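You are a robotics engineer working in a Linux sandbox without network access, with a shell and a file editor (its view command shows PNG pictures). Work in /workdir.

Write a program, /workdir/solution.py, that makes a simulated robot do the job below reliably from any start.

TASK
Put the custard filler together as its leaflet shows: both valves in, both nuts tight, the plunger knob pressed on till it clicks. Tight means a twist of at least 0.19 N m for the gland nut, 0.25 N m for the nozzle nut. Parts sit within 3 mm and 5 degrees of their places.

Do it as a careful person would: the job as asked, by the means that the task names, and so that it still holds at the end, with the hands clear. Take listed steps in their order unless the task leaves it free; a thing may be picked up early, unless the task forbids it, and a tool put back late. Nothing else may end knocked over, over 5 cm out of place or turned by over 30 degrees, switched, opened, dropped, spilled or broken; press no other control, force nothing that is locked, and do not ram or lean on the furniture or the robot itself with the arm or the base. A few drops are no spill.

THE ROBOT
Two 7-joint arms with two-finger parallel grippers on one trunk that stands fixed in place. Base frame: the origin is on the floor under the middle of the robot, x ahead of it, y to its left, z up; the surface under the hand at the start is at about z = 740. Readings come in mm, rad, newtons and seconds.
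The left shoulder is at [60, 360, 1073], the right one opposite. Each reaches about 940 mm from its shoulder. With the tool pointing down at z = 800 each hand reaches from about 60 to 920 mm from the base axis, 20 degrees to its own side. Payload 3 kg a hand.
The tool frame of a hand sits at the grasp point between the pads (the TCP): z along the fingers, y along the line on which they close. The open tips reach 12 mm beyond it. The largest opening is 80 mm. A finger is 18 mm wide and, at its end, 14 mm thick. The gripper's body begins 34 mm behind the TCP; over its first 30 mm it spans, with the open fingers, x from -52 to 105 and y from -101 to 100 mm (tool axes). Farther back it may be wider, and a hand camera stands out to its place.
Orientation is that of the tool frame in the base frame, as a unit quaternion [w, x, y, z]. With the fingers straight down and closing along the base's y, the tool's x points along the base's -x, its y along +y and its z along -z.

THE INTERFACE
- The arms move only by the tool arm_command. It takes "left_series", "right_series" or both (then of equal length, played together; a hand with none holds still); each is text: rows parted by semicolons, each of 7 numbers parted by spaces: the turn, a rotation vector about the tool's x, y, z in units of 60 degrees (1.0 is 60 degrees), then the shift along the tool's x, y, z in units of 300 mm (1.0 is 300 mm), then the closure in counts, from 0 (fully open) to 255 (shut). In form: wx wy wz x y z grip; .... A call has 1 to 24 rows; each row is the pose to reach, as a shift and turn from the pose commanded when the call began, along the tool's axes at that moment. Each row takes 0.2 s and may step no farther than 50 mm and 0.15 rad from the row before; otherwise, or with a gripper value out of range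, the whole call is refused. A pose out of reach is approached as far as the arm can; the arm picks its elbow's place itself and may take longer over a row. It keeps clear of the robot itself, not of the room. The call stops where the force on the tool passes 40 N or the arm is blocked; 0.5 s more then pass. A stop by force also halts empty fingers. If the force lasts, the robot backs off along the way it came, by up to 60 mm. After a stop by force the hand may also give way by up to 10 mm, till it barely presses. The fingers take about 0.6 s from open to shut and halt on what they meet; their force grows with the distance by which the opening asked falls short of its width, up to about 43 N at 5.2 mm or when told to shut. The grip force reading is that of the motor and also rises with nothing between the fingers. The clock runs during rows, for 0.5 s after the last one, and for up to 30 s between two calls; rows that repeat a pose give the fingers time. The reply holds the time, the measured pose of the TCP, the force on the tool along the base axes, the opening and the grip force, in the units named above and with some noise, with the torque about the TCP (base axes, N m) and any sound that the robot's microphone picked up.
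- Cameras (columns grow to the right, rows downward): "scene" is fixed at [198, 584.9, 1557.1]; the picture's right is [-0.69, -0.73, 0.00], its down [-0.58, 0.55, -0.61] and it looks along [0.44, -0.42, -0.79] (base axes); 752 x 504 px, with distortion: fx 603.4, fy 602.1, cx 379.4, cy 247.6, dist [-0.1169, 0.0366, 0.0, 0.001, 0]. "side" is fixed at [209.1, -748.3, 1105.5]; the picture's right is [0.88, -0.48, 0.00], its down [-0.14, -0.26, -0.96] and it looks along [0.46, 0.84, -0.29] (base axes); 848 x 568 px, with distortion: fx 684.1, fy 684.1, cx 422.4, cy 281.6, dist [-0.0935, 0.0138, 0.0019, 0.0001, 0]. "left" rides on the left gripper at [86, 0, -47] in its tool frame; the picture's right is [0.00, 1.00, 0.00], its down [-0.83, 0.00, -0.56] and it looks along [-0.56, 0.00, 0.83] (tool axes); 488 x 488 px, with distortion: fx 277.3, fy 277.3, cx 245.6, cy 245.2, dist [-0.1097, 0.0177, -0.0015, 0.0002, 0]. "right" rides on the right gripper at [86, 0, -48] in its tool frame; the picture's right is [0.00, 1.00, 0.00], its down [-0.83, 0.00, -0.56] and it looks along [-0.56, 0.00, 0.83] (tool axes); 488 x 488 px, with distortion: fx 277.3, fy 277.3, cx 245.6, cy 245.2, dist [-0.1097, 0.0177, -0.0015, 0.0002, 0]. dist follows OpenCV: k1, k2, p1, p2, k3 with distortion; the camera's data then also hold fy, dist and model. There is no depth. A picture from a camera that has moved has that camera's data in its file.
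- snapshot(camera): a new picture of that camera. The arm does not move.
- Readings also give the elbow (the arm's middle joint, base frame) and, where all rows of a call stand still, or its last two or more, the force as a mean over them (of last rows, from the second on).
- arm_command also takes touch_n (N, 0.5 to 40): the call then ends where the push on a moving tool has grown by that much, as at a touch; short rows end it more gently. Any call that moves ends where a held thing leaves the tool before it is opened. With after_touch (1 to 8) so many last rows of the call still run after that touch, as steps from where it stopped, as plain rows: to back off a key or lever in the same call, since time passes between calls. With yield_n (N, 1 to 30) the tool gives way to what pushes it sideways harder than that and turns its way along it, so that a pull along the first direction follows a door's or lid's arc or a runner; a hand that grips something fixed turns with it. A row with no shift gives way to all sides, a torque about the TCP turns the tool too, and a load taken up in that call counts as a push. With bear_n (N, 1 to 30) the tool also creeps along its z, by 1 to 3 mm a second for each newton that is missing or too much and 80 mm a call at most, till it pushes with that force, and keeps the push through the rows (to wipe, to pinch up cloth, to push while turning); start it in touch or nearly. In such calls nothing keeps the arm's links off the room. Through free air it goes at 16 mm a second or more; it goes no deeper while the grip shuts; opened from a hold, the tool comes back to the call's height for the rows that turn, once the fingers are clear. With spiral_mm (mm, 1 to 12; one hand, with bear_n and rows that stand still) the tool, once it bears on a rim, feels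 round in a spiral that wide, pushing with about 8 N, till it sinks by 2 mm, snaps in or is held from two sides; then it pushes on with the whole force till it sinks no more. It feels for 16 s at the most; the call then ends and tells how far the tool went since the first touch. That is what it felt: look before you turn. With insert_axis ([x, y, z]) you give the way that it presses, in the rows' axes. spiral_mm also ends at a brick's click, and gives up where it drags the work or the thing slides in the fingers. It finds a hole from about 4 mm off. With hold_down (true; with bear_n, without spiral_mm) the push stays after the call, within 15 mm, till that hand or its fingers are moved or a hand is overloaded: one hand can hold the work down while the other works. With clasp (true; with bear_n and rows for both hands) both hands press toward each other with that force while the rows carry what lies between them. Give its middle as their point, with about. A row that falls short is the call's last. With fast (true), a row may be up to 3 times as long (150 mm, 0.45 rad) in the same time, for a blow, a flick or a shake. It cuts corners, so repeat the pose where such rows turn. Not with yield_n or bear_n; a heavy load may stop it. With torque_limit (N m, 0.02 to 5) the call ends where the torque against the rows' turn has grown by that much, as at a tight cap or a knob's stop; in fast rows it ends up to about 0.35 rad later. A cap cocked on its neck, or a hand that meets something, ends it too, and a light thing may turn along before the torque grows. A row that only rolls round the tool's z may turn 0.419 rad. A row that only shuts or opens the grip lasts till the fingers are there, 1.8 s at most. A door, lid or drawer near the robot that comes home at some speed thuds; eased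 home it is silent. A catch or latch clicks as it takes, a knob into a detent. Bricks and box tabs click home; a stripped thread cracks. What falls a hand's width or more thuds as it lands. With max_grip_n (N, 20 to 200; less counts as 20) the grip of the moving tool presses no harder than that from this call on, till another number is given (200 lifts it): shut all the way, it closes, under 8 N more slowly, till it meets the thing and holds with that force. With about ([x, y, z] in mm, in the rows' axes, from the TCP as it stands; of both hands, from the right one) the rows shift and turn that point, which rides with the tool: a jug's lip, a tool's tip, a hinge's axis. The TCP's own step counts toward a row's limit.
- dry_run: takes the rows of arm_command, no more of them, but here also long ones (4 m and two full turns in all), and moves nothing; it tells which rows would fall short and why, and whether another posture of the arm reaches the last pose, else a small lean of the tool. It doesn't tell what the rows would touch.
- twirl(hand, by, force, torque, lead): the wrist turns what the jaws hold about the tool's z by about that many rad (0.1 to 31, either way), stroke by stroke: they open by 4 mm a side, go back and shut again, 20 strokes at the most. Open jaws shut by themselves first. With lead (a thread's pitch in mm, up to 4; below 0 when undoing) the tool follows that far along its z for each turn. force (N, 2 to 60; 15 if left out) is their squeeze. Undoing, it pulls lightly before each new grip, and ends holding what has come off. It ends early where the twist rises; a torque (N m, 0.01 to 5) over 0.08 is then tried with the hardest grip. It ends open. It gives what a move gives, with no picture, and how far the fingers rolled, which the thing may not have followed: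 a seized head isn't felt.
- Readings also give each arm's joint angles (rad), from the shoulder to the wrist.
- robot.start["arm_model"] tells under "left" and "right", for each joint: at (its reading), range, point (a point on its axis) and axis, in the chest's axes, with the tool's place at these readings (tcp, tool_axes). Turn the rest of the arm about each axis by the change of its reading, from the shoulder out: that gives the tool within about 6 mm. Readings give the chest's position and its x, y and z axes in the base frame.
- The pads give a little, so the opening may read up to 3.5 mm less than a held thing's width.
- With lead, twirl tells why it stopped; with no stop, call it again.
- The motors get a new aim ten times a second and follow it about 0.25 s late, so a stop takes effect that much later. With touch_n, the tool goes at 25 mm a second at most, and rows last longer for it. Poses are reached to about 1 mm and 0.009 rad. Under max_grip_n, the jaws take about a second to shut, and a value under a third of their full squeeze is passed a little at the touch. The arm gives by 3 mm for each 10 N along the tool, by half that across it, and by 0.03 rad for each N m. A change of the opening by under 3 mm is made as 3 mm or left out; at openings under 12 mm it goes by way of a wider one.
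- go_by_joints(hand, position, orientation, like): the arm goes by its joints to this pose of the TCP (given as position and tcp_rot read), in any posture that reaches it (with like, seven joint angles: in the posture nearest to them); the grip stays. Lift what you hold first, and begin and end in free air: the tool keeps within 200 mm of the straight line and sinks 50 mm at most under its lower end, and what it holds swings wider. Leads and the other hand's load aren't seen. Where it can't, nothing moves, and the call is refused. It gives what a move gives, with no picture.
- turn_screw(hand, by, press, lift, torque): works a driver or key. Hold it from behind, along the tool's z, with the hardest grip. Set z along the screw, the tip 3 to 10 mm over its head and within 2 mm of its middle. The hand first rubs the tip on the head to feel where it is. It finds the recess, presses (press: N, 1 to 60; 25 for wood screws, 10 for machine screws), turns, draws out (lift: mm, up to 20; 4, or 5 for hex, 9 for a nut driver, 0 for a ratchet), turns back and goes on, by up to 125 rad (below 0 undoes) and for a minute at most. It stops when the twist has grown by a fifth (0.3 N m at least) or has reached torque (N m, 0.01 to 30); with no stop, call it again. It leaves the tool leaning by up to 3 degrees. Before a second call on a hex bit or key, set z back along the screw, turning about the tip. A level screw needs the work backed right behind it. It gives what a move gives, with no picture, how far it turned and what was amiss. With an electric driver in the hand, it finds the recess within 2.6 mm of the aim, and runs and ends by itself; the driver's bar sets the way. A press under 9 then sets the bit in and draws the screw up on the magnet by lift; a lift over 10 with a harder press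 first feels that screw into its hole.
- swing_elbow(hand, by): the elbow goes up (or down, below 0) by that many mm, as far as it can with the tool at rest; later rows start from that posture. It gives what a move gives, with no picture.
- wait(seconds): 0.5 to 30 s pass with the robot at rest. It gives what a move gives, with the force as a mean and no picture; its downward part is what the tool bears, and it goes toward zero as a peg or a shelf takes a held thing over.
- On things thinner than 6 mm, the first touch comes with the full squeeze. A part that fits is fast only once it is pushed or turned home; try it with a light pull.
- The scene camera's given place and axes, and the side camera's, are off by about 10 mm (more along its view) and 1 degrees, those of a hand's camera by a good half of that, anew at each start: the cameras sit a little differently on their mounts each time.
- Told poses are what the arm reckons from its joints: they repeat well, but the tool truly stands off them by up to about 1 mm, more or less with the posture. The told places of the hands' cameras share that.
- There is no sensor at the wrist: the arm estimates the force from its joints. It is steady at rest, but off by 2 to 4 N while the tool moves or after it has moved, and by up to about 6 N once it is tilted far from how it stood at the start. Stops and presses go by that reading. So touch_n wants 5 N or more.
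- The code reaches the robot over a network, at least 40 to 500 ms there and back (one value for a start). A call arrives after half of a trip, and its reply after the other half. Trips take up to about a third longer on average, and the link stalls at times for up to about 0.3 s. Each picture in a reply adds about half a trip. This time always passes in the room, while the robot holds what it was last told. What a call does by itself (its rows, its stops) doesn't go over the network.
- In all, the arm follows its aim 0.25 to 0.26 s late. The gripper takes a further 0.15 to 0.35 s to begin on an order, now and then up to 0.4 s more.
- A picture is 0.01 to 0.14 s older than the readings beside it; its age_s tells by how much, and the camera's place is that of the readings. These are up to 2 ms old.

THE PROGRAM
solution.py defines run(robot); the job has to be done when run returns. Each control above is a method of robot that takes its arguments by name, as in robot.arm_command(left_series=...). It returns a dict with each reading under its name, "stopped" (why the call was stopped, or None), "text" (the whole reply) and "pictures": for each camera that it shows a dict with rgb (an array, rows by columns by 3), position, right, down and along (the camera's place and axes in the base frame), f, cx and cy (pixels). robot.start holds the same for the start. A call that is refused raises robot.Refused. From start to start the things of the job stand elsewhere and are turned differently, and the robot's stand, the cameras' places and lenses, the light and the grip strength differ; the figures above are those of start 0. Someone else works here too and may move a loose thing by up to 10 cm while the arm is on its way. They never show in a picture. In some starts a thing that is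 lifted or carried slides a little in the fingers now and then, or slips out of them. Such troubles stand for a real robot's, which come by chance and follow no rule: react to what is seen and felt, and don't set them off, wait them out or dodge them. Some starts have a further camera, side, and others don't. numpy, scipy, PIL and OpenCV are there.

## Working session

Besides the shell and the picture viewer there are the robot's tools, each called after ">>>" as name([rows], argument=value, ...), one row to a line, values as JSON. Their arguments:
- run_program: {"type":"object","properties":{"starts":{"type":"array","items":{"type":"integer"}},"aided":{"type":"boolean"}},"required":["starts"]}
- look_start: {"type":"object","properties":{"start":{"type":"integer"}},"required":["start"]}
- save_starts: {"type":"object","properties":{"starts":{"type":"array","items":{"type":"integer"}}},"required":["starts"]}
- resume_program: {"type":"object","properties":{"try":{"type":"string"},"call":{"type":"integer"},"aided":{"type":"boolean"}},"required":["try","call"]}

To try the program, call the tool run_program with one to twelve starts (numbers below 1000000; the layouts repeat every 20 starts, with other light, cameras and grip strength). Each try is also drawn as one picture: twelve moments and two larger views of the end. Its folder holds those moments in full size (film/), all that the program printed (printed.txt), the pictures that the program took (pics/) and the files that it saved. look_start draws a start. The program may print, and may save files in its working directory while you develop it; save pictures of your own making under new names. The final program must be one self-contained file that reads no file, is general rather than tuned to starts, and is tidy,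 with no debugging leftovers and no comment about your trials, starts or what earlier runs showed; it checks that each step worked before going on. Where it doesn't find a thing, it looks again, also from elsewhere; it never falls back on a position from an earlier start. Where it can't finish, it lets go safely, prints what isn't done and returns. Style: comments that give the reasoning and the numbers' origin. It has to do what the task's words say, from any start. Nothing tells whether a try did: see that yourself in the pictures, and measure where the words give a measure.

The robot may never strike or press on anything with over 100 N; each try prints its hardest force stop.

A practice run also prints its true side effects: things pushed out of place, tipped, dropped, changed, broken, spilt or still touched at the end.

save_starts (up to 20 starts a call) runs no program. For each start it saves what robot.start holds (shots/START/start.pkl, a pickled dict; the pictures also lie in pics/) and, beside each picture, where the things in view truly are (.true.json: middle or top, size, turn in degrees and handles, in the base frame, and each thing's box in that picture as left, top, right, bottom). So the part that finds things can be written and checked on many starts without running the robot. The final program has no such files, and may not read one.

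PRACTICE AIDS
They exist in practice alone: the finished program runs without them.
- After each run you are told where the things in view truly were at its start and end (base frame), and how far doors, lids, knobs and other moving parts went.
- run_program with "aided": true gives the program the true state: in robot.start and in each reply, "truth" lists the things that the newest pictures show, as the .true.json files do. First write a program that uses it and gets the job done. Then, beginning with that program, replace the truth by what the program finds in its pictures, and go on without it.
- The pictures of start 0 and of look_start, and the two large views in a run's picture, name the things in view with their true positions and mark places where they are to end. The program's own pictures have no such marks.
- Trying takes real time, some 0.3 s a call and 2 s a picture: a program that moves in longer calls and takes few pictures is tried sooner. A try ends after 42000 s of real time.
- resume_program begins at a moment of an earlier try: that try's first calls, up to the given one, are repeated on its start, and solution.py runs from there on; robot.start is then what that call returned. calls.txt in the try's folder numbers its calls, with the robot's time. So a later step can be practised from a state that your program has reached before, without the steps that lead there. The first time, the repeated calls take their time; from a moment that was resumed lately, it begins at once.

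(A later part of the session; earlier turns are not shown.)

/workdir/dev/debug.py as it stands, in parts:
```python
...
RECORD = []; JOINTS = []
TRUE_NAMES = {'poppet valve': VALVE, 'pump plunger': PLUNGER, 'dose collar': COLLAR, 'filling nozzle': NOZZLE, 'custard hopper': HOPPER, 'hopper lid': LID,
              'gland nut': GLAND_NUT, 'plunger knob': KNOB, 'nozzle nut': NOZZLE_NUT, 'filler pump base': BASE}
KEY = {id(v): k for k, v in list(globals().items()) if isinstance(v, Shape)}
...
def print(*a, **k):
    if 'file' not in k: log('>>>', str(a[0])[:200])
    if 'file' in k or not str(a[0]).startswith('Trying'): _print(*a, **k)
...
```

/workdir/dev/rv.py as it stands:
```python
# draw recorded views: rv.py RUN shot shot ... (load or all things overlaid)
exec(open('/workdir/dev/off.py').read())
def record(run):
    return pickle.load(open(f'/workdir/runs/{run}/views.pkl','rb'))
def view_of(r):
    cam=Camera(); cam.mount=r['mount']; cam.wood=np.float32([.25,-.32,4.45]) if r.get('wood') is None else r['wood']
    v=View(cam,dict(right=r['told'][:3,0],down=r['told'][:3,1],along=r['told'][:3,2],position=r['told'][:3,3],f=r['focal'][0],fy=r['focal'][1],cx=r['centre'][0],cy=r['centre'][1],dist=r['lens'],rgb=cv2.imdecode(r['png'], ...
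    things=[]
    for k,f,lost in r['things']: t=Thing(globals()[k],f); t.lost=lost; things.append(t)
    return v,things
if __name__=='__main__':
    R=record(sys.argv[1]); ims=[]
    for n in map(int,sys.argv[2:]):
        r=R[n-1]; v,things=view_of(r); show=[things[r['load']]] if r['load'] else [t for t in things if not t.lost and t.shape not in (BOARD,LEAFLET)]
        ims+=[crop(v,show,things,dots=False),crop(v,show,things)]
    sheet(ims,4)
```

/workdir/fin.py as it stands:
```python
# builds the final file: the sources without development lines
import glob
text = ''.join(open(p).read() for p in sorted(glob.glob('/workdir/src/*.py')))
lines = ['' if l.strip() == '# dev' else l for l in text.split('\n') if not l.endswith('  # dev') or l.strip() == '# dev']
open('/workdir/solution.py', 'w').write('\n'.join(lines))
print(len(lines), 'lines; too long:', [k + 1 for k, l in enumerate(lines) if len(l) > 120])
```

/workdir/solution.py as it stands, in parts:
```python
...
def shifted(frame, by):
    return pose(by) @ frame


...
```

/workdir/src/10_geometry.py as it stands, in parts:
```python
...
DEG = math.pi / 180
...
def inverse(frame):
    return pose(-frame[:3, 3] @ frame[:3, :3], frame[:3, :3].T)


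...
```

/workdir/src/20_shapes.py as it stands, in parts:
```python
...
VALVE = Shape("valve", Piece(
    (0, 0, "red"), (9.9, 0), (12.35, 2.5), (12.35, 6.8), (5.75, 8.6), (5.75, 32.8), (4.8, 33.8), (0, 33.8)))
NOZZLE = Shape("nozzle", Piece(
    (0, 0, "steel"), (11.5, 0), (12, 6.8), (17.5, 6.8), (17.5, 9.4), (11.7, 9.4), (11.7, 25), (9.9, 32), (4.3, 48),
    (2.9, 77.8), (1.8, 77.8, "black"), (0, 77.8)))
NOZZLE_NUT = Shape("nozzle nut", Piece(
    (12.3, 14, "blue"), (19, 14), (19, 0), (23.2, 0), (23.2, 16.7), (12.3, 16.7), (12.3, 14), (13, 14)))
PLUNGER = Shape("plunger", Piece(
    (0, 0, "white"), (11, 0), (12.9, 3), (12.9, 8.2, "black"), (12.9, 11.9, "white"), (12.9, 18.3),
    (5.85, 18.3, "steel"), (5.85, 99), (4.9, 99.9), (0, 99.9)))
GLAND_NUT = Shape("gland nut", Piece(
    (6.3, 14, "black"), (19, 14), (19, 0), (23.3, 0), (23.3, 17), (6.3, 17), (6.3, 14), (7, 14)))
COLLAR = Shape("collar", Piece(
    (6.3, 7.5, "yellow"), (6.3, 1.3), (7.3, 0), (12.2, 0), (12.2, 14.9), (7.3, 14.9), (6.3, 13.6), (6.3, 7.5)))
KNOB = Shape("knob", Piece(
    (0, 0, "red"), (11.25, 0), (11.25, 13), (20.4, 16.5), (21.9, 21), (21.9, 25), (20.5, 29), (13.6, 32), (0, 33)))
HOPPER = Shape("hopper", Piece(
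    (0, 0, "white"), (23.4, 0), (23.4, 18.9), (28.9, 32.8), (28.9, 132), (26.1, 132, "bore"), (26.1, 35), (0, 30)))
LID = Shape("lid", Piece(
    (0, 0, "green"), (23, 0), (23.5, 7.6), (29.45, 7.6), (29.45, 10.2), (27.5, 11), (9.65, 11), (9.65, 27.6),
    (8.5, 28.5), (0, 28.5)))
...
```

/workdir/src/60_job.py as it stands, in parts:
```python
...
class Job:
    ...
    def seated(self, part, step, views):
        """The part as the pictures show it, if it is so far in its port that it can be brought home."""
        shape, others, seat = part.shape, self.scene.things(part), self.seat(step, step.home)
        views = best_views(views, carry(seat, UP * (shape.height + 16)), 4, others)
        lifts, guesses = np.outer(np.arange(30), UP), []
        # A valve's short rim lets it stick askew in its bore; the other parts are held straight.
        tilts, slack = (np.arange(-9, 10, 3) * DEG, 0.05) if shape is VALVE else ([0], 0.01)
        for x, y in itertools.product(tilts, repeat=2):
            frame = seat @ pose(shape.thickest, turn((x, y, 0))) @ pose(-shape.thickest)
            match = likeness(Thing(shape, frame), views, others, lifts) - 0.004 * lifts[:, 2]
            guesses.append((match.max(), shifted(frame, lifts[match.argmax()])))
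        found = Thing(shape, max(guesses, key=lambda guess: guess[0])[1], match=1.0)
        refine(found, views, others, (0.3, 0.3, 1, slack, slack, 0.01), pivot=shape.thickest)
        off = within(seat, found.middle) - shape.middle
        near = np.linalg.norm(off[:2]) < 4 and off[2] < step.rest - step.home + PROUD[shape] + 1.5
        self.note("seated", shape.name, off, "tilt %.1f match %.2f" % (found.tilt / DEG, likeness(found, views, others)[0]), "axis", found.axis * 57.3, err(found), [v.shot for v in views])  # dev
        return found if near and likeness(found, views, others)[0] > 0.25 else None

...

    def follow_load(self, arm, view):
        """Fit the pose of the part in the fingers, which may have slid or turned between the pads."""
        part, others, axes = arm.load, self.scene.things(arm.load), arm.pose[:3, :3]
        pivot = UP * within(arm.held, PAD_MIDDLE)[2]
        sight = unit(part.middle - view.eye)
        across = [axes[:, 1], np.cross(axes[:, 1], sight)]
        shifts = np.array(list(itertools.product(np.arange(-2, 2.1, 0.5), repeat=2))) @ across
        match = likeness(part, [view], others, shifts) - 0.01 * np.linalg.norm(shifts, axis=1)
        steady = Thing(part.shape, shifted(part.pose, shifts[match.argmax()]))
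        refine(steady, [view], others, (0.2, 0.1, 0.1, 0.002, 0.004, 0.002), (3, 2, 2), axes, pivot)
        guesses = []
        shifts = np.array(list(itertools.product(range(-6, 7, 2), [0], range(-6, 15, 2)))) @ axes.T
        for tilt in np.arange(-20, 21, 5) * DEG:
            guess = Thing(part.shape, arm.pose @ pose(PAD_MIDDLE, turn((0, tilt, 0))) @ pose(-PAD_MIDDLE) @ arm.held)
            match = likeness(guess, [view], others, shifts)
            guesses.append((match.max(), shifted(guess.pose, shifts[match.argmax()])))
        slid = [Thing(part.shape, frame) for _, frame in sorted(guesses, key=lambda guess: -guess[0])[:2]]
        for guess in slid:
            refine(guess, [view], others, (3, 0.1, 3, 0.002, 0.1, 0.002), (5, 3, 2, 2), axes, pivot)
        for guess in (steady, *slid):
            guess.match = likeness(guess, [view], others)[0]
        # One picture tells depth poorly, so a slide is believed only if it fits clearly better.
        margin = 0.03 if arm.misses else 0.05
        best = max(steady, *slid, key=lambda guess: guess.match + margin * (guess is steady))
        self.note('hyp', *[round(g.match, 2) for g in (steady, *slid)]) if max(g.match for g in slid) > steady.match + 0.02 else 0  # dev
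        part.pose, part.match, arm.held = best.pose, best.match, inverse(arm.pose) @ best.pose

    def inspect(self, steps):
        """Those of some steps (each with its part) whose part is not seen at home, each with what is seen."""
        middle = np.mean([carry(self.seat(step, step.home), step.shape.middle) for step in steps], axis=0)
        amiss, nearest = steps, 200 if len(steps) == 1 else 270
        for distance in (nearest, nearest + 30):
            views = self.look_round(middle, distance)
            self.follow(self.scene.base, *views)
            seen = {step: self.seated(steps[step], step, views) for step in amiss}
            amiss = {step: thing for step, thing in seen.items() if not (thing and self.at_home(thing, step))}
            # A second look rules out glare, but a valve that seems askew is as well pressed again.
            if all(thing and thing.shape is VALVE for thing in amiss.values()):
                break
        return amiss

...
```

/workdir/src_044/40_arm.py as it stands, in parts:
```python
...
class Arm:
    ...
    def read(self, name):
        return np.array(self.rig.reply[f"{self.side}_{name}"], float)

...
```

```bash
cd /workdir && cat dev/oj.py; grep -h " load " runs/04[45]_*/log.txt | head -5
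```

```text
# offline job at a recorded shot
exec(open('/workdir/dev/rv.py').read().split("if __name__")[0]); exec(open('/workdir/dev/t11.py').read().split("if __name__")[0].split("\n",2)[2])
def job_at(run,shot):
    R=record(run); r=R[shot-1]; job=Job(FakeRobot(104)); d=pickle.load(open(f'/workdir/runs/{run}/scene.pkl','rb'))
    v,things=view_of(r); sc=job.scene=Scene.__new__(Scene)
    sc.base, sc.furniture, sc.parts = things[0], things[1:6], things[6:]; sc.leaflet = sc.furniture[0]
    for k in ('top', 'covered', 'cloth', 'area'): setattr(sc, k, d[k])
    sc.mounted = [p for p in sc.parts if np.abs(within(sc.base.pose, p.pose[:3, 3])[1]) < 5 and np.abs(within(sc.base.pose, p.pose[:3, 3])[0]) < 90 and p.pose[2,3]>780]
    for arm in job.arms:
        f=r['tool'] if arm.side==r['side'] else pose((470,540*arm.sign,1070),tool_axes(0)); arm.parked=arm.side!=r['side']
        job.rig.reply.update({arm.side+'_position':f[:3,3],arm.side+'_tcp_rot':np.roll(Rotation.from_matrix(f[:3,:3]).as_quat(),1),arm.side+'_width':r['width'],arm.side+'_joint angles':arm.kinematics.solve(f[None])[0][0]}); arm.aim=f
    return job,v,r
 257.2   load #27 moved [-0.3 -0.1 -0.4] turn -0.0 match 0.62 err [ 0.5  0.4 -0.1] tilt 0.3/0
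 260.9   load #28 moved [0.2 0.4 0. ] turn 0.1 match 0.60 err [0.7 0.1 0.7] tilt 0.3/0
 354.9   load #35 moved [-0.   0.5 -0. ] turn -0.0 match 0.66 err [ 0.3 -0.4 -0.5] tilt 0.2/0
 359.9   load #36 moved [-0.1 -0.1 -0.3] turn 0.1 match 0.66 err [ 0.  -0.2 -0.5] tilt 0.3/0
 521.5   load #47 moved [ 0.5 -0.   0.4] turn 0.2 match 0.57 err [-0.7  0.1  0.5] tilt 0.3/0
```

```bash
cd /workdir && cat dev/rv.py | head -40; cat dev/t11.py | head -30; ls runs | wc -l; ls runs | cut -c1-3 | uniq -c; du -sh runs; df -h /workdir | tail -1
```

```text
# draw recorded views: rv.py RUN shot shot ... (load or all things overlaid)
exec(open('/workdir/dev/off.py').read())
def record(run):
    return pickle.load(open(f'/workdir/runs/{run}/views.pkl','rb'))
def view_of(r):
    cam=Camera(); cam.mount=r['mount']; cam.wood=np.float32([.25,-.32,4.45]) if r.get('wood') is None else r['wood']
    v=View(cam,dict(right=r['told'][:3,0],down=r['told'][:3,1],along=r['told'][:3,2],position=r['told'][:3,3],f=r['focal'][0],fy=r['focal'][1],cx=r['centre'][0],cy=r['centre'][1],dist=r['lens'],rgb=cv2.imdecode(r['png'],1)),r['tool'],r['width'])
    things=[]
    for k,f,lost in r['things']: t=Thing(globals()[k],f); t.lost=lost; things.append(t)
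    return v,things
if __name__=='__main__':
    R=record(sys.argv[1]); ims=[]
    for n in map(int,sys.argv[2:]):
        r=R[n-1]; v,things=view_of(r); show=[things[r['load']]] if r['load'] else [t for t in things if not t.lost and t.shape not in (BOARD,LEAFLET)]
        ims+=[crop(v,show,things,dots=False),crop(v,show,things)]
    sheet(ims,4)
# plan all steps on the cached scenes
exec(open('/workdir/dev/off.py').read())
class FakeRobot:
    def __init__(s,n): s.start=dict(arm_model=pickle.load(open(f'/workdir/data/s{n}.pkl','rb'))['model'],left_position=[0,0,0],right_position=[0,0,0],left_tcp_rot=[0,0,1,0],right_tcp_rot=[0,0,1,0],**{'chest position':[0,0,1073],'chest axes':np.eye(3)})
def job_of(s):
    job=Job(FakeRobot(s)); d=pickle.load(open(f'/workdir/data/scene{s}.pkl','rb')); sc=job.scene=Scene.__new__(Scene)
    dec=lambda t:Thing(globals()[t[0]],t[1])
    sc.base=dec(d['base']); sc.furniture=[dec(t) for t in d['furniture']]; sc.leaflet=sc.furniture[0]; sc.parts=[dec(t) for t in d['parts']]; sc.mounted=[]
    for k in ('top','covered','cloth','area'): setattr(sc,k,d[k])
    return job
def plan_all(s):
    job=job_of(s); sc=job.scene; out=[]; t0=time.process_time()
    for step in STEPS:
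        side=job.seat(step,0)[1,3]-sc.base.pose[1,3]
        part=max((p for p in sc.parts if p.shape is step.shape and p not in sc.mounted),key=lambda p:side*p.middle[1])
        tilt=round(math.acos(min(1,part.axis[2]))/DEG); w=(step.shape.name[:3] if step.shape is not NOZZLE_NUT else 'nut')+(f'^{tilt}' if tilt>4 else '')
        try:
            taken,plan,rest=job.plan(part,step)
            if taken is not part: w+=f'[aside {taken.shape.name}]'; taken.pose=rest; taken,plan,rest=job.plan(part,step)
            if rest is not None: w+=f'[via {plan.arm.side[0]}{plan.grasp.lean/DEG:.0f} {rest[:2,3].round().astype(int).tolist()} z{rest[2,2]:.0f}]'; part.pose=rest; taken,plan,rest=job.plan(part,step)
            arm=plan.arm; arm.load=part; arm.held=inverse(plan.grasp.pose); arm.load_width=plan.grasp.width-1
            aim=job.aim(arm,job.seat(step,step.rest),step.drops); arm.load=None
            w+=f':{arm.side[0]}{plan.grasp.lean/DEG:.0f}'+(f'/c{plan.cost:.0f}' if plan.cost>4 else '')+('/NOAIM' if not aim else f'/d{aim[1]}' if aim[1] else '')
        except Trouble: w+=':FAIL'
        part.pose=job.seat(step,step.home); sc.mounted.append(part)
        if step.finish=='screw':
            p=plan_strokes(sc,job.arms,part,part.pose); w+='(NOSTROKE)' if p is None else f'({p[0].side[0]}{p[1].lean/DEG:.0f},{p[3]/DEG:.0f})'
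        out.append(w)
    print(s,' '.join(out),'t%.0f'%(time.process_time()-t0),flush=True)
if __name__=='__main__':
112
      1 002
      1 003
      1 004
      1 005
      1 006
      1 007
      1 008
      1 009
      1 010
      1 011
      1 012
      1 013
      1 014
      1 015
      1 016
     10 017
     10 018
      1 019
      1 020
      1 021
      1 022
      1 023
     12 024
      6 025
      6 026
      6 027
      1 028
      1 029
      1 030
      6 031
      1 032
      2 033
      1 034
      6 035
      4 036
      6 037
      1 043
      6 044
      6 045
4.6G	runs
/dev/vda        252G  6.9G   75G   9% /
```

```bash
cd /workdir && export OPENBLAS_NUM_THREADS=1 && cat > dev/t40.py <<'EOF'
# compare follow_load with narrow and wide tilt search on recorded load views
exec(open('/workdir/dev/rv.py').read().split("if __name__")[0])
import inspect, textwrap, types, glob, os
src=open('/workdir/src/60_job.py').read()
body=src[src.index('    def follow_load'):src.index('    def inspect')]
body='\n'.join(l for l in textwrap.dedent(body).split('\n') if not l.endswith('# dev'))
exec(body.replace('def follow_load','def narrow'))
exec(body.replace('def follow_load','def wide').replace('np.arange(-20, 21, 5)','np.arange(-60, 61, 5)').replace('guesses.append((match.max(), ','guesses.append((match.max() - 0.05 * abs(tilt), '))
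NAMES={'poppet valve': VALVE, 'pump plunger': PLUNGER, 'dose collar': COLLAR, 'filling nozzle': NOZZLE, 'custard hopper': HOPPER, 'hopper lid': LID,'gland nut': GLAND_NUT, 'plunger knob': KNOB, 'nozzle nut': NOZZLE_NUT}
n=0
for run in sys.argv[1:]:
    try: R=record(run)
    except Exception as e: print(run,'no record'); continue
    for k,r in enumerate(R):
        if not r['load']: continue
        res=[]
        for f in (narrow,wide):
            v,things=view_of(r); part=things[r['load']]
            sc=types.SimpleNamespace(things=lambda *w:[t for t in things if not t.lost and t not in w])
            arm=types.SimpleNamespace(load=part,pose=r['tool'],held=inverse(r['tool'])@part.pose,misses=0)
            t0=time.process_time(); f(types.SimpleNamespace(scene=sc),arm,v)
            c=[t for t in r['truth'] if NAMES.get(t['name']) is part.shape and 'centre' in t]
            t=min(c,key=lambda t:np.linalg.norm(part.middle-t['centre'])) if c else None
            res.append((part.pose,part.match,part.tilt/DEG,np.linalg.norm(part.middle-t['centre']) if t else -1,t.get('tilt') if t else None,time.process_time()-t0))
        n+=1
        if np.abs(res[0][0]-res[1][0]).max()>0.3 or res[0][1]<0.4:
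            print(run,k+1,part.shape.name,' | '.join('match %.2f tilt %.0f err %.1f true %s t %.1f'%x[1:] for x in res),flush=True)
print(n,'views')
EOF
(timeout 560 python dev/t40.py $(ls runs | grep -E '^(045|036|031)') > /tmp/a.txt 2>&1 &  timeout 560 python dev/t40.py $(ls runs | grep -E '^(044|037|035)') > /tmp/b.txt 2>&1; wait); cat /tmp/a.txt /tmp/b.txt
```

```text
031_start402 98 lid match 0.33 tilt 139 err 16.8 true 41 t 0.1 | match 0.33 tilt 139 err 16.8 true 41 t 0.2
036_start518 56 nozzle match 0.34 tilt 0 err 2.0 true 0 t 0.1 | match 0.34 tilt 0 err 2.0 true 0 t 0.2
036_start518 57 nozzle match 0.37 tilt 1 err 3.0 true 0 t 0.1 | match 0.37 tilt 1 err 3.0 true 0 t 0.2
045_start772 58 plunger match 0.38 tilt 11 err 32.7 true 49 t 0.1 | match 0.57 tilt 49 err 0.5 true 49 t 0.2
045_start772 59 plunger match 0.44 tilt 10 err 26.1 true 38 t 0.1 | match 0.62 tilt 37 err 1.4 true 38 t 0.2
045_start772 60 plunger match 0.34 tilt 0 err 25.8 true 27 t 0.1 | match 0.64 tilt 26 err 2.2 true 27 t 0.2
045_start772 61 plunger match 0.58 tilt 21 err 3.3 true 27 t 0.1 | match 0.67 tilt 26 err 0.6 true 27 t 0.2
313 views
254 views
```

```bash
cd /workdir && python - <<'EOF'
p='src/60_job.py'; s=open(p).read()
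s=s.replace("        for tilt in np.arange(-20, 21, 5) * DEG:\n","        for tilt in np.arange(-60, 61, 5) * DEG:  # a long part held by its end may swing far\n")
s=s.replace("            guesses.append((match.max(), shifted(guess.pose, shifts[match.argmax()])))","            guesses.append((match.max() - 0.05 * abs(tilt), shifted(guess.pose, shifts[match.argmax()])))")
open(p,'w').write(s)
EOF
rm -rf src_046; cp -r src src_046; python fin.py; python -m pyflakes solution.py 2>&1 | head; python -c "import ast;ast.parse(open('/workdir/solution.py').read())"; grep -n "dev\b\|note(" solution.py | head
```

```text
1903 lines; too long: []
python3.13: No module named pyflakes
```

>>> run_program(starts=[1000,1021,1042,1063,1084,1105])

```text
start 1000: the program ran to its end; ended at 1335 s after 804 calls; force stops 0; side effects: none; picture: runs/046_start1000/film.png
truly, at the start (base frame, mm): filler pump base middle [613.0, 23.0, 796.0], turned 166.0 degrees; poppet valve middle [408.0, 196.0, 750.0], turned 77.0 degrees; poppet valve middle [621.0, -226.0, 767.0], turned -15.0 degrees; pump plunger middle [452.0, 414.0, 800.0], turned -7.0 degrees; dose collar middle [504.0, -94.0, 747.0], turned 71.0 degrees; filling nozzle middle [565.0, -236.0, 789.0], turned -12.0 degrees; custard hopper middle [593.0, 360.0, 816.0], turned 112.0 degrees; hopper lid middle [485.0, 302.0, 764.0], turned -79.0 degrees; gland nut middle [664.0, 473.0, 758.0], turned -165.0 degrees; plunger knob middle [684.0, -353.0, 766.0], turned 86.0 degrees; nozzle nut middle [595.0, -365.0, 758.0], turned -90.0 degrees; hopper board middle [574.0, 340.0, 755.0], turned -80.0 degrees; nozzle board middle [605.0, -280.0, 747.0], turned -90.0 degrees; filler leaflet middle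 [980.0, 239.0, 873.0], turned -95.0 degrees
truly, at the end (base frame, mm): filler pump base middle [612.0, 23.0, 796.0], turned 167.0 degrees; poppet valve middle [532.0, 42.0, 805.0], turned 44.0 degrees; poppet valve middle [692.0, 4.0, 805.0], turned -22.0 degrees; pump plunger middle [612.0, 23.0, 838.0], turned -45.0 degrees; dose collar middle [612.0, 23.0, 866.0], turned 86.0 degrees; filling nozzle middle [532.0, 42.0, 843.0], turned 11.0 degrees; custard hopper middle [692.0, 4.0, 856.0], turned 71.0 degrees; hopper lid middle [692.0, 4.0, 929.0], turned -102.0 degrees; gland nut middle [612.0, 23.0, 850.0], turned 142.0 degrees; plunger knob middle [612.0, 23.0, 890.0], turned 122.0 degrees; nozzle nut middle [532.0, 42.0, 809.0], turned 11.0 degrees; hopper board middle [574.0, 340.0, 755.0], turned -80.0 degrees; checked napkin middle [725.0, -594.0, 758.0], its own corners [[762.0, -561.0, 741.0], [821.0, -652.0, 741.0], [737.0, -691.0, 741.0], [595.0, -485.0, 741.0]], 28% lying open; nozzle board middle [605.0, -280.0, 747.0], turned -90.0 degrees
Trying again: the right arm does not reach.
The custard filler is put together.

start 1021: the program ran to its end; ended at 2673 s after 1783 calls; force stops 0; side effects: none; picture: runs/046_start1021/film.png
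truly, at the start (base frame, mm): filler pump base middle [762.0, 29.0, 796.0], turned -16.0 degrees; poppet valve middle [737.0, 431.0, 767.0], turned -152.0 degrees; poppet valve middle [760.0, -311.0, 767.0], turned 80.0 degrees; pump plunger middle [871.0, 232.0, 750.0], turned 84.0 degrees; dose collar middle [617.0, -252.0, 757.0], turned -121.0 degrees; filling nozzle middle [706.0, -267.0, 789.0], turned -167.0 degrees; custard hopper middle [739.0, 342.0, 816.0], turned -91.0 degrees; hopper lid middle [558.0, 388.0, 764.0], turned -8.0 degrees; gland nut middle [500.0, 309.0, 748.0], turned -54.0 degrees; plunger knob middle [748.0, -395.0, 766.0], turned -178.0 degrees; nozzle nut middle [657.0, -411.0, 758.0], turned -38.0 degrees; hopper board middle [673.0, 314.0, 755.0], turned -91.0 degrees; nozzle board middle [693.0, -334.0, 747.0], turned -93.0 degrees
truly, at the end (base frame, mm): filler pump base middle [763.0, 30.0, 796.0], turned -16.0 degrees; poppet valve middle [684.0, 52.0, 805.0], turned -61.0 degrees; poppet valve middle [842.0, 7.0, 805.0], turned -58.0 degrees; pump plunger middle [763.0, 30.0, 838.0], turned 7.0 degrees; dose collar middle [763.0, 30.0, 866.0], turned -97.0 degrees; filling nozzle middle [841.0, 7.0, 843.0], turned -177.0 degrees; custard hopper middle [684.0, 52.0, 856.0], turned -112.0 degrees; hopper lid middle [684.0, 51.0, 929.0], turned -25.0 degrees; gland nut middle [763.0, 30.0, 850.0], turned -75.0 degrees; plunger knob middle [763.0, 30.0, 890.0], turned -140.0 degrees; nozzle nut middle [842.0, 7.0, 809.0], turned 177.0 degrees; nozzle board middle [693.0, -334.0, 747.0], turned -93.0 degrees; hopper board middle [673.0, 314.0, 755.0], turned -91.0 degrees
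Trying again: the valve does not sit in its place.
Trying again: the valve is not where it was.
Trying again: the plunger is not held as planned.
Trying again: the gland nut is not held as planned.
Trying again: the hopper does not go in.
Trying again: the hopper does not go in.
The custard filler is put together.

start 1042: the program ran to its end; ended at 1990 s after 920 calls; force stops 1, the hardest at 40 N; side effects: none; picture: runs/046_start1042/film.png
truly, at the start (base frame, mm): filler pump base middle [500.0, -28.0, 796.0], turned 160.0 degrees; poppet valve middle [587.0, 89.0, 750.0], turned 166.0 degrees; poppet valve middle [495.0, -260.0, 767.0], turned -90.0 degrees; pump plunger middle [446.0, 222.0, 800.0], turned 157.0 degrees; dose collar middle [397.0, -382.0, 753.0], turned 89.0 degrees; filling nozzle middle [554.0, -265.0, 789.0], turned -52.0 degrees; custard hopper middle [613.0, 361.0, 816.0], turned 128.0 degrees; hopper lid middle [459.0, 443.0, 764.0], turned -174.0 degrees; gland nut middle [666.0, 179.0, 748.0], turned 118.0 degrees; plunger knob middle [630.0, -360.0, 766.0], turned -90.0 degrees; nozzle nut middle [499.0, -393.0, 758.0], turned 23.0 degrees; nozzle board middle [555.0, -330.0, 747.0], turned -90.0 degrees; hopper board middle [532.0, 308.0, 755.0], turned -108.0 degrees; filler leaflet middle [870.0, 173.0, 873.0], turned -84.0 degrees
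truly, at the end (base frame, mm): filler pump base middle [499.0, -28.0, 796.0], turned 160.0 degrees; poppet valve middle [422.0, -1.0, 805.0], turned -132.0 degrees; poppet valve middle [577.0, -56.0, 805.0], turned 13.0 degrees; pump plunger middle [499.0, -28.0, 838.0], turned 143.0 degrees; dose collar middle [499.0, -28.0, 866.0], turned 125.0 degrees; filling nozzle middle [422.0, 0.0, 843.0], turned -22.0 degrees; custard hopper middle [577.0, -56.0, 856.0], turned 94.0 degrees; hopper lid middle [577.0, -56.0, 929.0], turned 128.0 degrees; gland nut middle [499.0, -28.0, 850.0], turned 76.0 degrees; plunger knob middle [499.0, -28.0, 890.0], turned -50.0 degrees; nozzle nut middle [422.0, -1.0, 809.0], turned 78.0 degrees; checked napkin middle [675.0, -644.0, 758.0], its own corners [[712.0, -611.0, 741.0], [771.0, -702.0, 741.0], [687.0, -741.0, 741.0], [545.0, -535.0, 741.0]], 28% lying open; nozzle board middle [555.0, -330.0, 747.0], turned -90.0 degrees; hopper board middle [532.0, 308.0, 755.0], turned -108.0 degrees
Trying again: the valve slipped out of the fingers.
Trying again: the valve does not sit in its place.
The custard filler is put together.

start 1063: the program ran to its end; ended at 1714 s after 936 calls; force stops 1, the hardest at 40 N; side effects: none; picture: runs/046_start1063/film.png
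truly, at the start (base frame, mm): filler pump base middle [697.0, -43.0, 796.0], turned -170.0 degrees; poppet valve middle [539.0, -153.0, 757.0], turned 81.0 degrees; poppet valve middle [667.0, -389.0, 767.0], turned 152.0 degrees; pump plunger middle [532.0, 200.0, 790.0], turned -112.0 degrees; dose collar middle [536.0, -244.0, 747.0], turned -37.0 degrees; filling nozzle middle [725.0, -413.0, 789.0], turned -129.0 degrees; custard hopper middle [687.0, 242.0, 816.0], turned -54.0 degrees; hopper lid middle [676.0, 113.0, 764.0], turned 106.0 degrees; gland nut middle [771.0, 314.0, 758.0], turned 101.0 degrees; plunger knob middle [786.0, -491.0, 766.0], turned 169.0 degrees; nozzle nut middle [710.0, -496.0, 758.0], turned -149.0 degrees; hopper board middle [718.0, 199.0, 755.0], turned -86.0 degrees; nozzle board middle [705.0, -431.0, 747.0], turned -86.0 degrees
truly, at the end (base frame, mm): filler pump base middle [696.0, -42.0, 796.0], turned -170.0 degrees; poppet valve middle [778.0, -29.0, 805.0], turned 80.0 degrees; poppet valve middle [616.0, -56.0, 805.0], turned 155.0 degrees; pump plunger middle [697.0, -42.0, 838.0], turned -133.0 degrees; dose collar middle [697.0, -42.0, 866.0], turned -25.0 degrees; filling nozzle middle [616.0, -56.0, 843.0], turned -106.0 degrees; custard hopper middle [777.0, -29.0, 856.0], turned -75.0 degrees; hopper lid middle [778.0, -29.0, 929.0], turned 106.0 degrees; gland nut middle [696.0, -42.0, 850.0], turned 68.0 degrees; plunger knob middle [697.0, -42.0, 890.0], turned -152.0 degrees; nozzle nut middle [616.0, -56.0, 809.0], turned 76.0 degrees; nozzle board middle [705.0, -431.0, 747.0], turned -86.0 degrees
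Trying again: the valve does not sit in its place.
Trying again: the nozzle slipped out of the fingers.
Trying again: the nozzle nut slipped out of the fingers.
Trying again: the lid is not held as planned.
The custard filler is put together.

start 1084: the program ran to its end; ended at 1660 s after 833 calls; force stops 0; side effects: none; picture: runs/046_start1084/film.png
truly, at the start (base frame, mm): filler pump base middle [604.0, 16.0, 796.0], turned -94.0 degrees; poppet valve middle [493.0, 51.0, 757.0], turned 37.0 degrees; poppet valve middle [537.0, -254.0, 767.0], turned -155.0 degrees; pump plunger middle [434.0, 295.0, 790.0], turned -9.0 degrees; dose collar middle [622.0, -450.0, 757.0], turned -5.0 degrees; filling nozzle middle [618.0, -256.0, 789.0], turned -48.0 degrees; custard hopper middle [629.0, 371.0, 816.0], turned -69.0 degrees; hopper lid middle [504.0, 426.0, 764.0], turned 76.0 degrees; gland nut middle [601.0, 459.0, 758.0], turned -90.0 degrees; plunger knob middle [649.0, -353.0, 766.0], turned -98.0 degrees; nozzle nut middle [565.0, -324.0, 758.0], turned 20.0 degrees; nozzle board middle [579.0, -313.0, 747.0], turned -98.0 degrees; hopper board middle [636.0, 346.0, 755.0], turned -80.0 degrees
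truly, at the end (base frame, mm): filler pump base middle [604.0, 15.0, 796.0], turned -95.0 degrees; poppet valve middle [611.0, 97.0, 805.0], turned 39.0 degrees; poppet valve middle [598.0, -66.0, 805.0], turned -140.0 degrees; pump plunger middle [604.0, 16.0, 838.0], turned -31.0 degrees; dose collar middle [604.0, 16.0, 866.0], turned 39.0 degrees; filling nozzle middle [598.0, -66.0, 843.0], turned -32.0 degrees; custard hopper middle [611.0, 97.0, 856.0], turned -133.0 degrees; hopper lid middle [611.0, 97.0, 929.0], turned 41.0 degrees; gland nut middle [604.0, 15.0, 850.0], turned -68.0 degrees; plunger knob middle [604.0, 16.0, 890.0], turned -60.0 degrees; nozzle nut middle [598.0, -66.0, 809.0], turned -25.0 degrees; checked napkin middle [725.0, -594.0, 758.0], its own corners [[762.0, -561.0, 741.0], [821.0, -652.0, 741.0], [737.0, -691.0, 741.0], [595.0, -485.0, 741.0]], 28% lying open; nozzle board middle [579.0, -313.0, 747.0], turned -98.0 degrees; hopper board middle [636.0, 346.0, 755.0], turned -80.0 degrees
The custard filler is put together.

start 1105: the program ran to its end; ended at 1611 s after 847 calls; force stops 0; side effects: none; picture: runs/046_start1105/film.png
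truly, at the start (base frame, mm): filler pump base middle [547.0, -20.0, 796.0], turned 60.0 degrees; poppet valve middle [489.0, 199.0, 767.0], turned -113.0 degrees; poppet valve middle [489.0, -295.0, 767.0], turned -169.0 degrees; pump plunger middle [713.0, -98.0, 790.0], turned -7.0 degrees; dose collar middle [485.0, -224.0, 757.0], turned -94.0 degrees; filling nozzle middle [580.0, -264.0, 789.0], turned -77.0 degrees; custard hopper middle [623.0, 297.0, 816.0], turned -95.0 degrees; hopper lid middle [404.0, 302.0, 756.0], turned -83.0 degrees; gland nut middle [560.0, 491.0, 748.0], turned 180.0 degrees; plunger knob middle [610.0, -399.0, 766.0], turned 117.0 degrees; nozzle nut middle [501.0, -366.0, 758.0], turned 99.0 degrees; nozzle board middle [527.0, -347.0, 747.0], turned -77.0 degrees; filler leaflet middle [863.0, 225.0, 873.0], turned -85.0 degrees; hopper board middle [575.0, 322.0, 755.0], turned -96.0 degrees; checked napkin middle [675.0, -644.0, 758.0], its own corners [[712.0, -611.0, 741.0], [771.0, -702.0, 741.0], [687.0, -741.0, 741.0], [545.0, -535.0, 741.0]], 28% lying open
truly, at the end (base frame, mm): filler pump base middle [547.0, -19.0, 796.0], turned 60.0 degrees; poppet valve middle [588.0, 52.0, 805.0], turned -129.0 degrees; poppet valve middle [506.0, -90.0, 805.0], turned -133.0 degrees; pump plunger middle [547.0, -18.0, 838.0], turned 15.0 degrees; dose collar middle [547.0, -18.0, 866.0], turned -85.0 degrees; filling nozzle middle [588.0, 52.0, 843.0], turned -46.0 degrees; custard hopper middle [506.0, -89.0, 856.0], turned -163.0 degrees; hopper lid middle [506.0, -89.0, 929.0], turned -89.0 degrees; gland nut middle [547.0, -19.0, 850.0], turned 62.0 degrees; plunger knob middle [547.0, -18.0, 890.0], turned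 161.0 degrees; nozzle nut middle [588.0, 52.0, 809.0], turned 65.0 degrees; nozzle board middle [527.0, -347.0, 747.0], turned -77.0 degrees; checked napkin middle [675.0, -644.0, 758.0], its own corners [[712.0, -611.0, 741.0], [771.0, -702.0, 741.0], [687.0, -741.0, 741.0], [545.0, -535.0, 741.0]], 28% lying open; hopper board middle [575.0, 322.0, 755.0], turned -96.0 degrees
Trying again: the gland nut is not held as planned.
Trying again: the lid slipped out of the fingers.
The custard filler is put together.
```

```bash
cd /workdir && ls runs/046_start1021 && ls runs/046_start1021/film | head -20 && cat runs/046_start1021/printed.txt && head -5 runs/046_start1021/calls.txt && cmp <(python - <<'EOF'
import glob
text = ''.join(open(p).read() for p in sorted(glob.glob('/workdir/src/*.py')))
lines = ['' if l.strip() == '# dev' else l for l in text.split('\n') if not l.endswith('  # dev') or l.strip() == '# dev']
print('\n'.join(lines),end='')
EOF
) solution.py && echo same
```

```text
calls.txt
film
film.png
pics
printed.txt
solution.py
00_0s.png
01_58s.png
02_109s.png
03_267s.png
04_417s.png
05_642s.png
06_924s.png
07_1138s.png
08_1401s.png
09_1814s.png
10_2234s.png
11_2673s.png
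Trying again: the valve does not sit in its place.
Trying again: the valve is not where it was.
Trying again: the plunger is not held as planned.
Trying again: the gland nut is not held as planned.
Trying again: the hopper does not go in.
Trying again: the hopper does not go in.
The custard filler is put together.
1 0.1 s dry_run
2 1.3 s arm_command
3 1.4 s dry_run
4 3.8 s arm_command
5 3.9 s dry_run
same
```

View /workdir/runs/046_start1021/film.png

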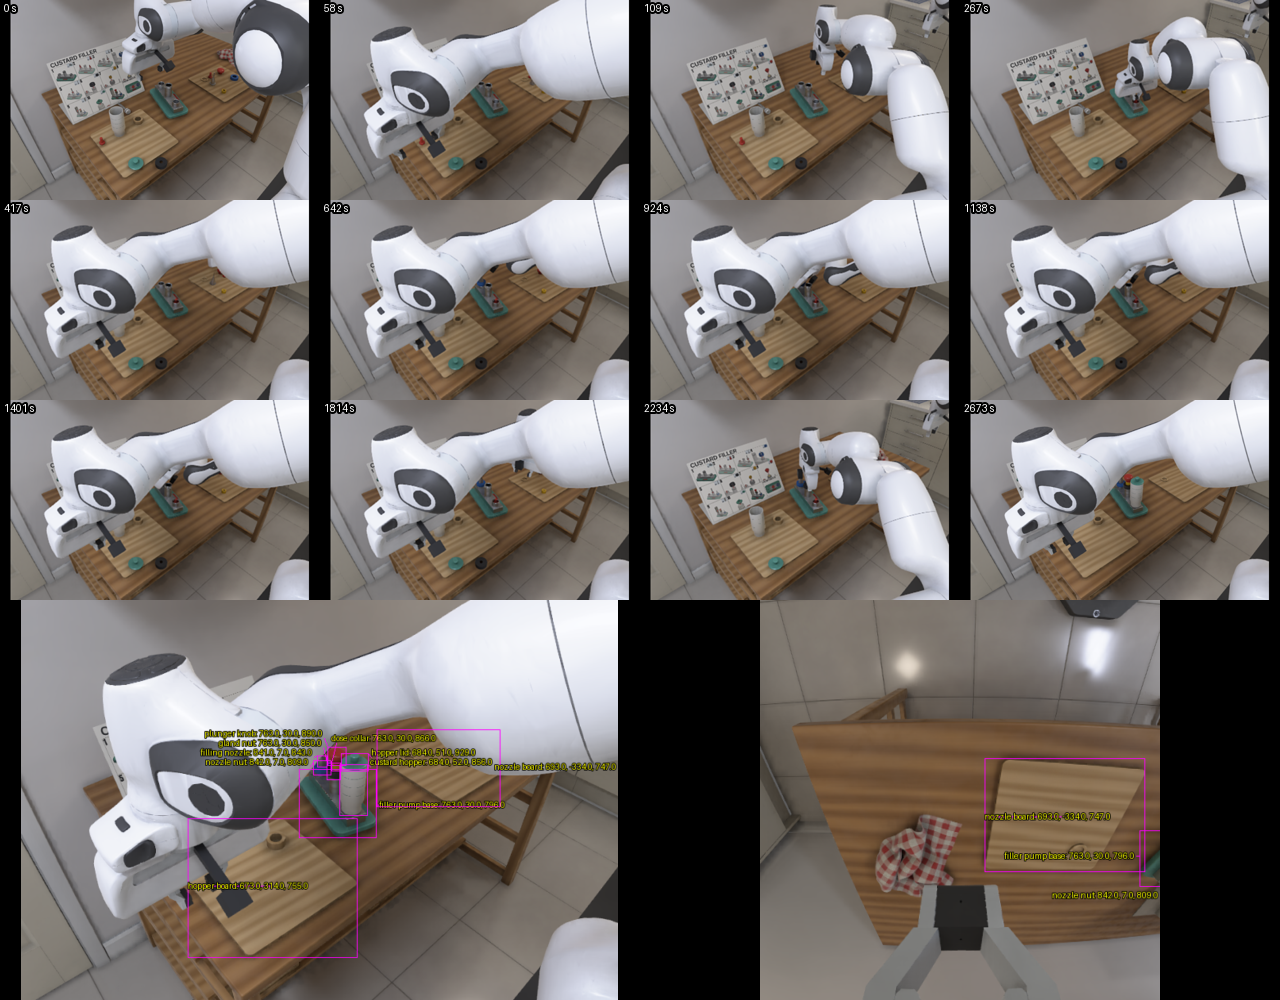

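```bash
cd /workdir && cat > dev/ends.py <<'EOF'
# sheet of the last pictures of each try of a run
import sys,glob,cv2,numpy as np
rows=[]
for d in sorted(glob.glob(f'/workdir/runs/{sys.argv[1]}_start*')):
    ps=sorted(glob.glob(d+'/pics/*.png'))[-2:]
    ims=[cv2.imread(p)[84:404,84:404] for p in ps]
    im=np.hstack(ims); cv2.putText(im,d.split('start')[1],(5,20),0,0.7,(0,255,255),2); rows.append(im)
while len(rows)%2: rows.append(rows[0]*0)
cv2.imwrite('/tmp/ends.png',np.vstack([np.hstack(rows[k:k+2]) for k in range(0,len(rows),2)]))
EOF
ls runs/046_start1000/pics | tail -4; ls runs/046_start1000/pics | wc -l; python dev/ends.py 046
```

```text
852_left.json
852_left.png
857_left.json
857_left.png
208
```

View /tmp/ends.png

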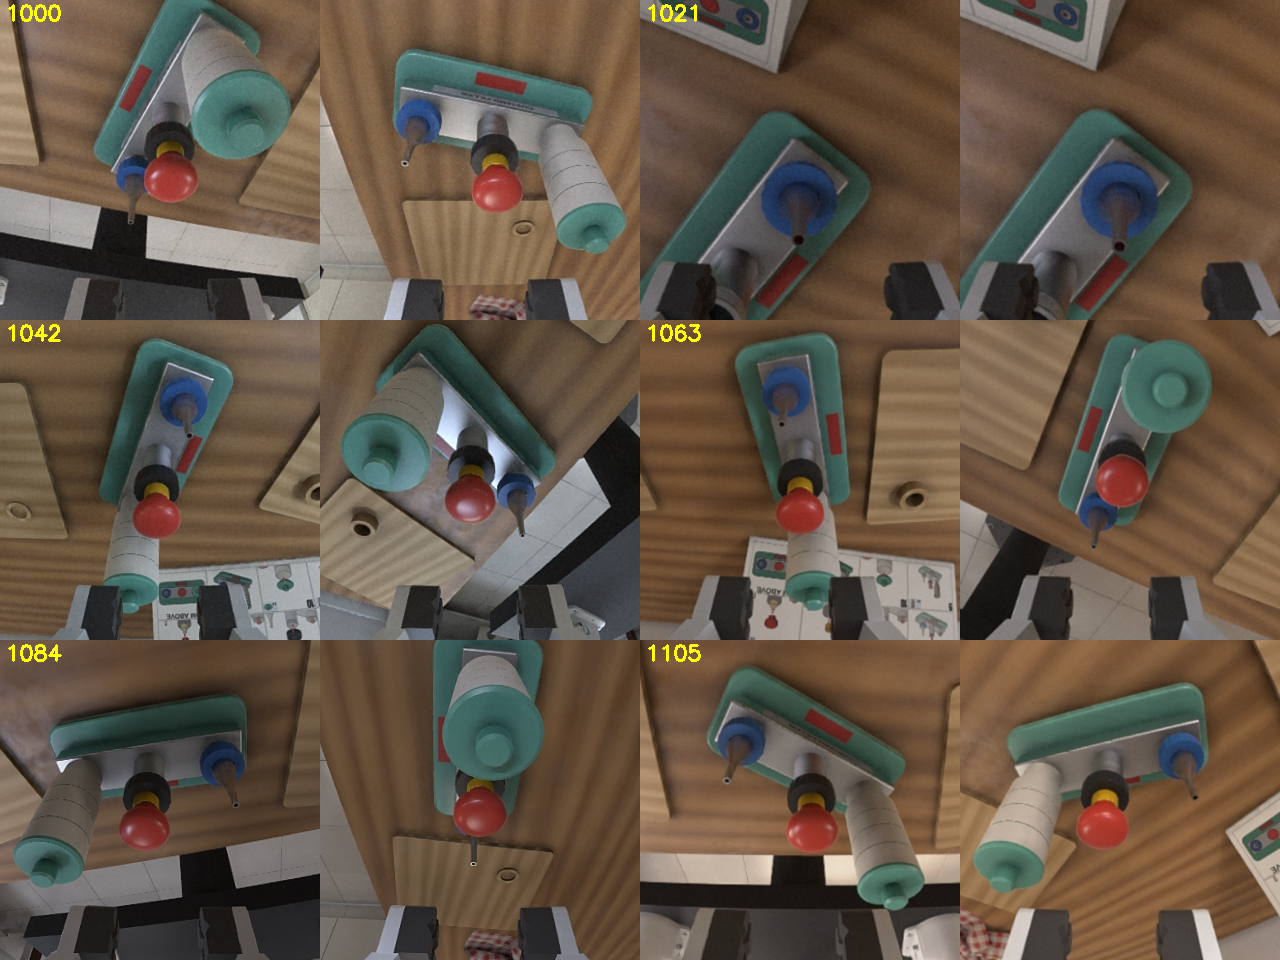

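```bash
cd /workdir && sed -i "s|ps=sorted(glob.glob(d+'/pics/\*.png'))\[-2:\]|ps=sorted(glob.glob(d+'/pics/*.png'),key=lambda p:int(p.split('/')[-1].split('_')[0]))[-2:]|" dev/ends.py && python dev/ends.py 046 && python -c "
import cv2; im=cv2.imread('/tmp/ends.png'); cv2.imwrite('/tmp/e1.png',im[:320,640:])"
```

```text
(no output)
```

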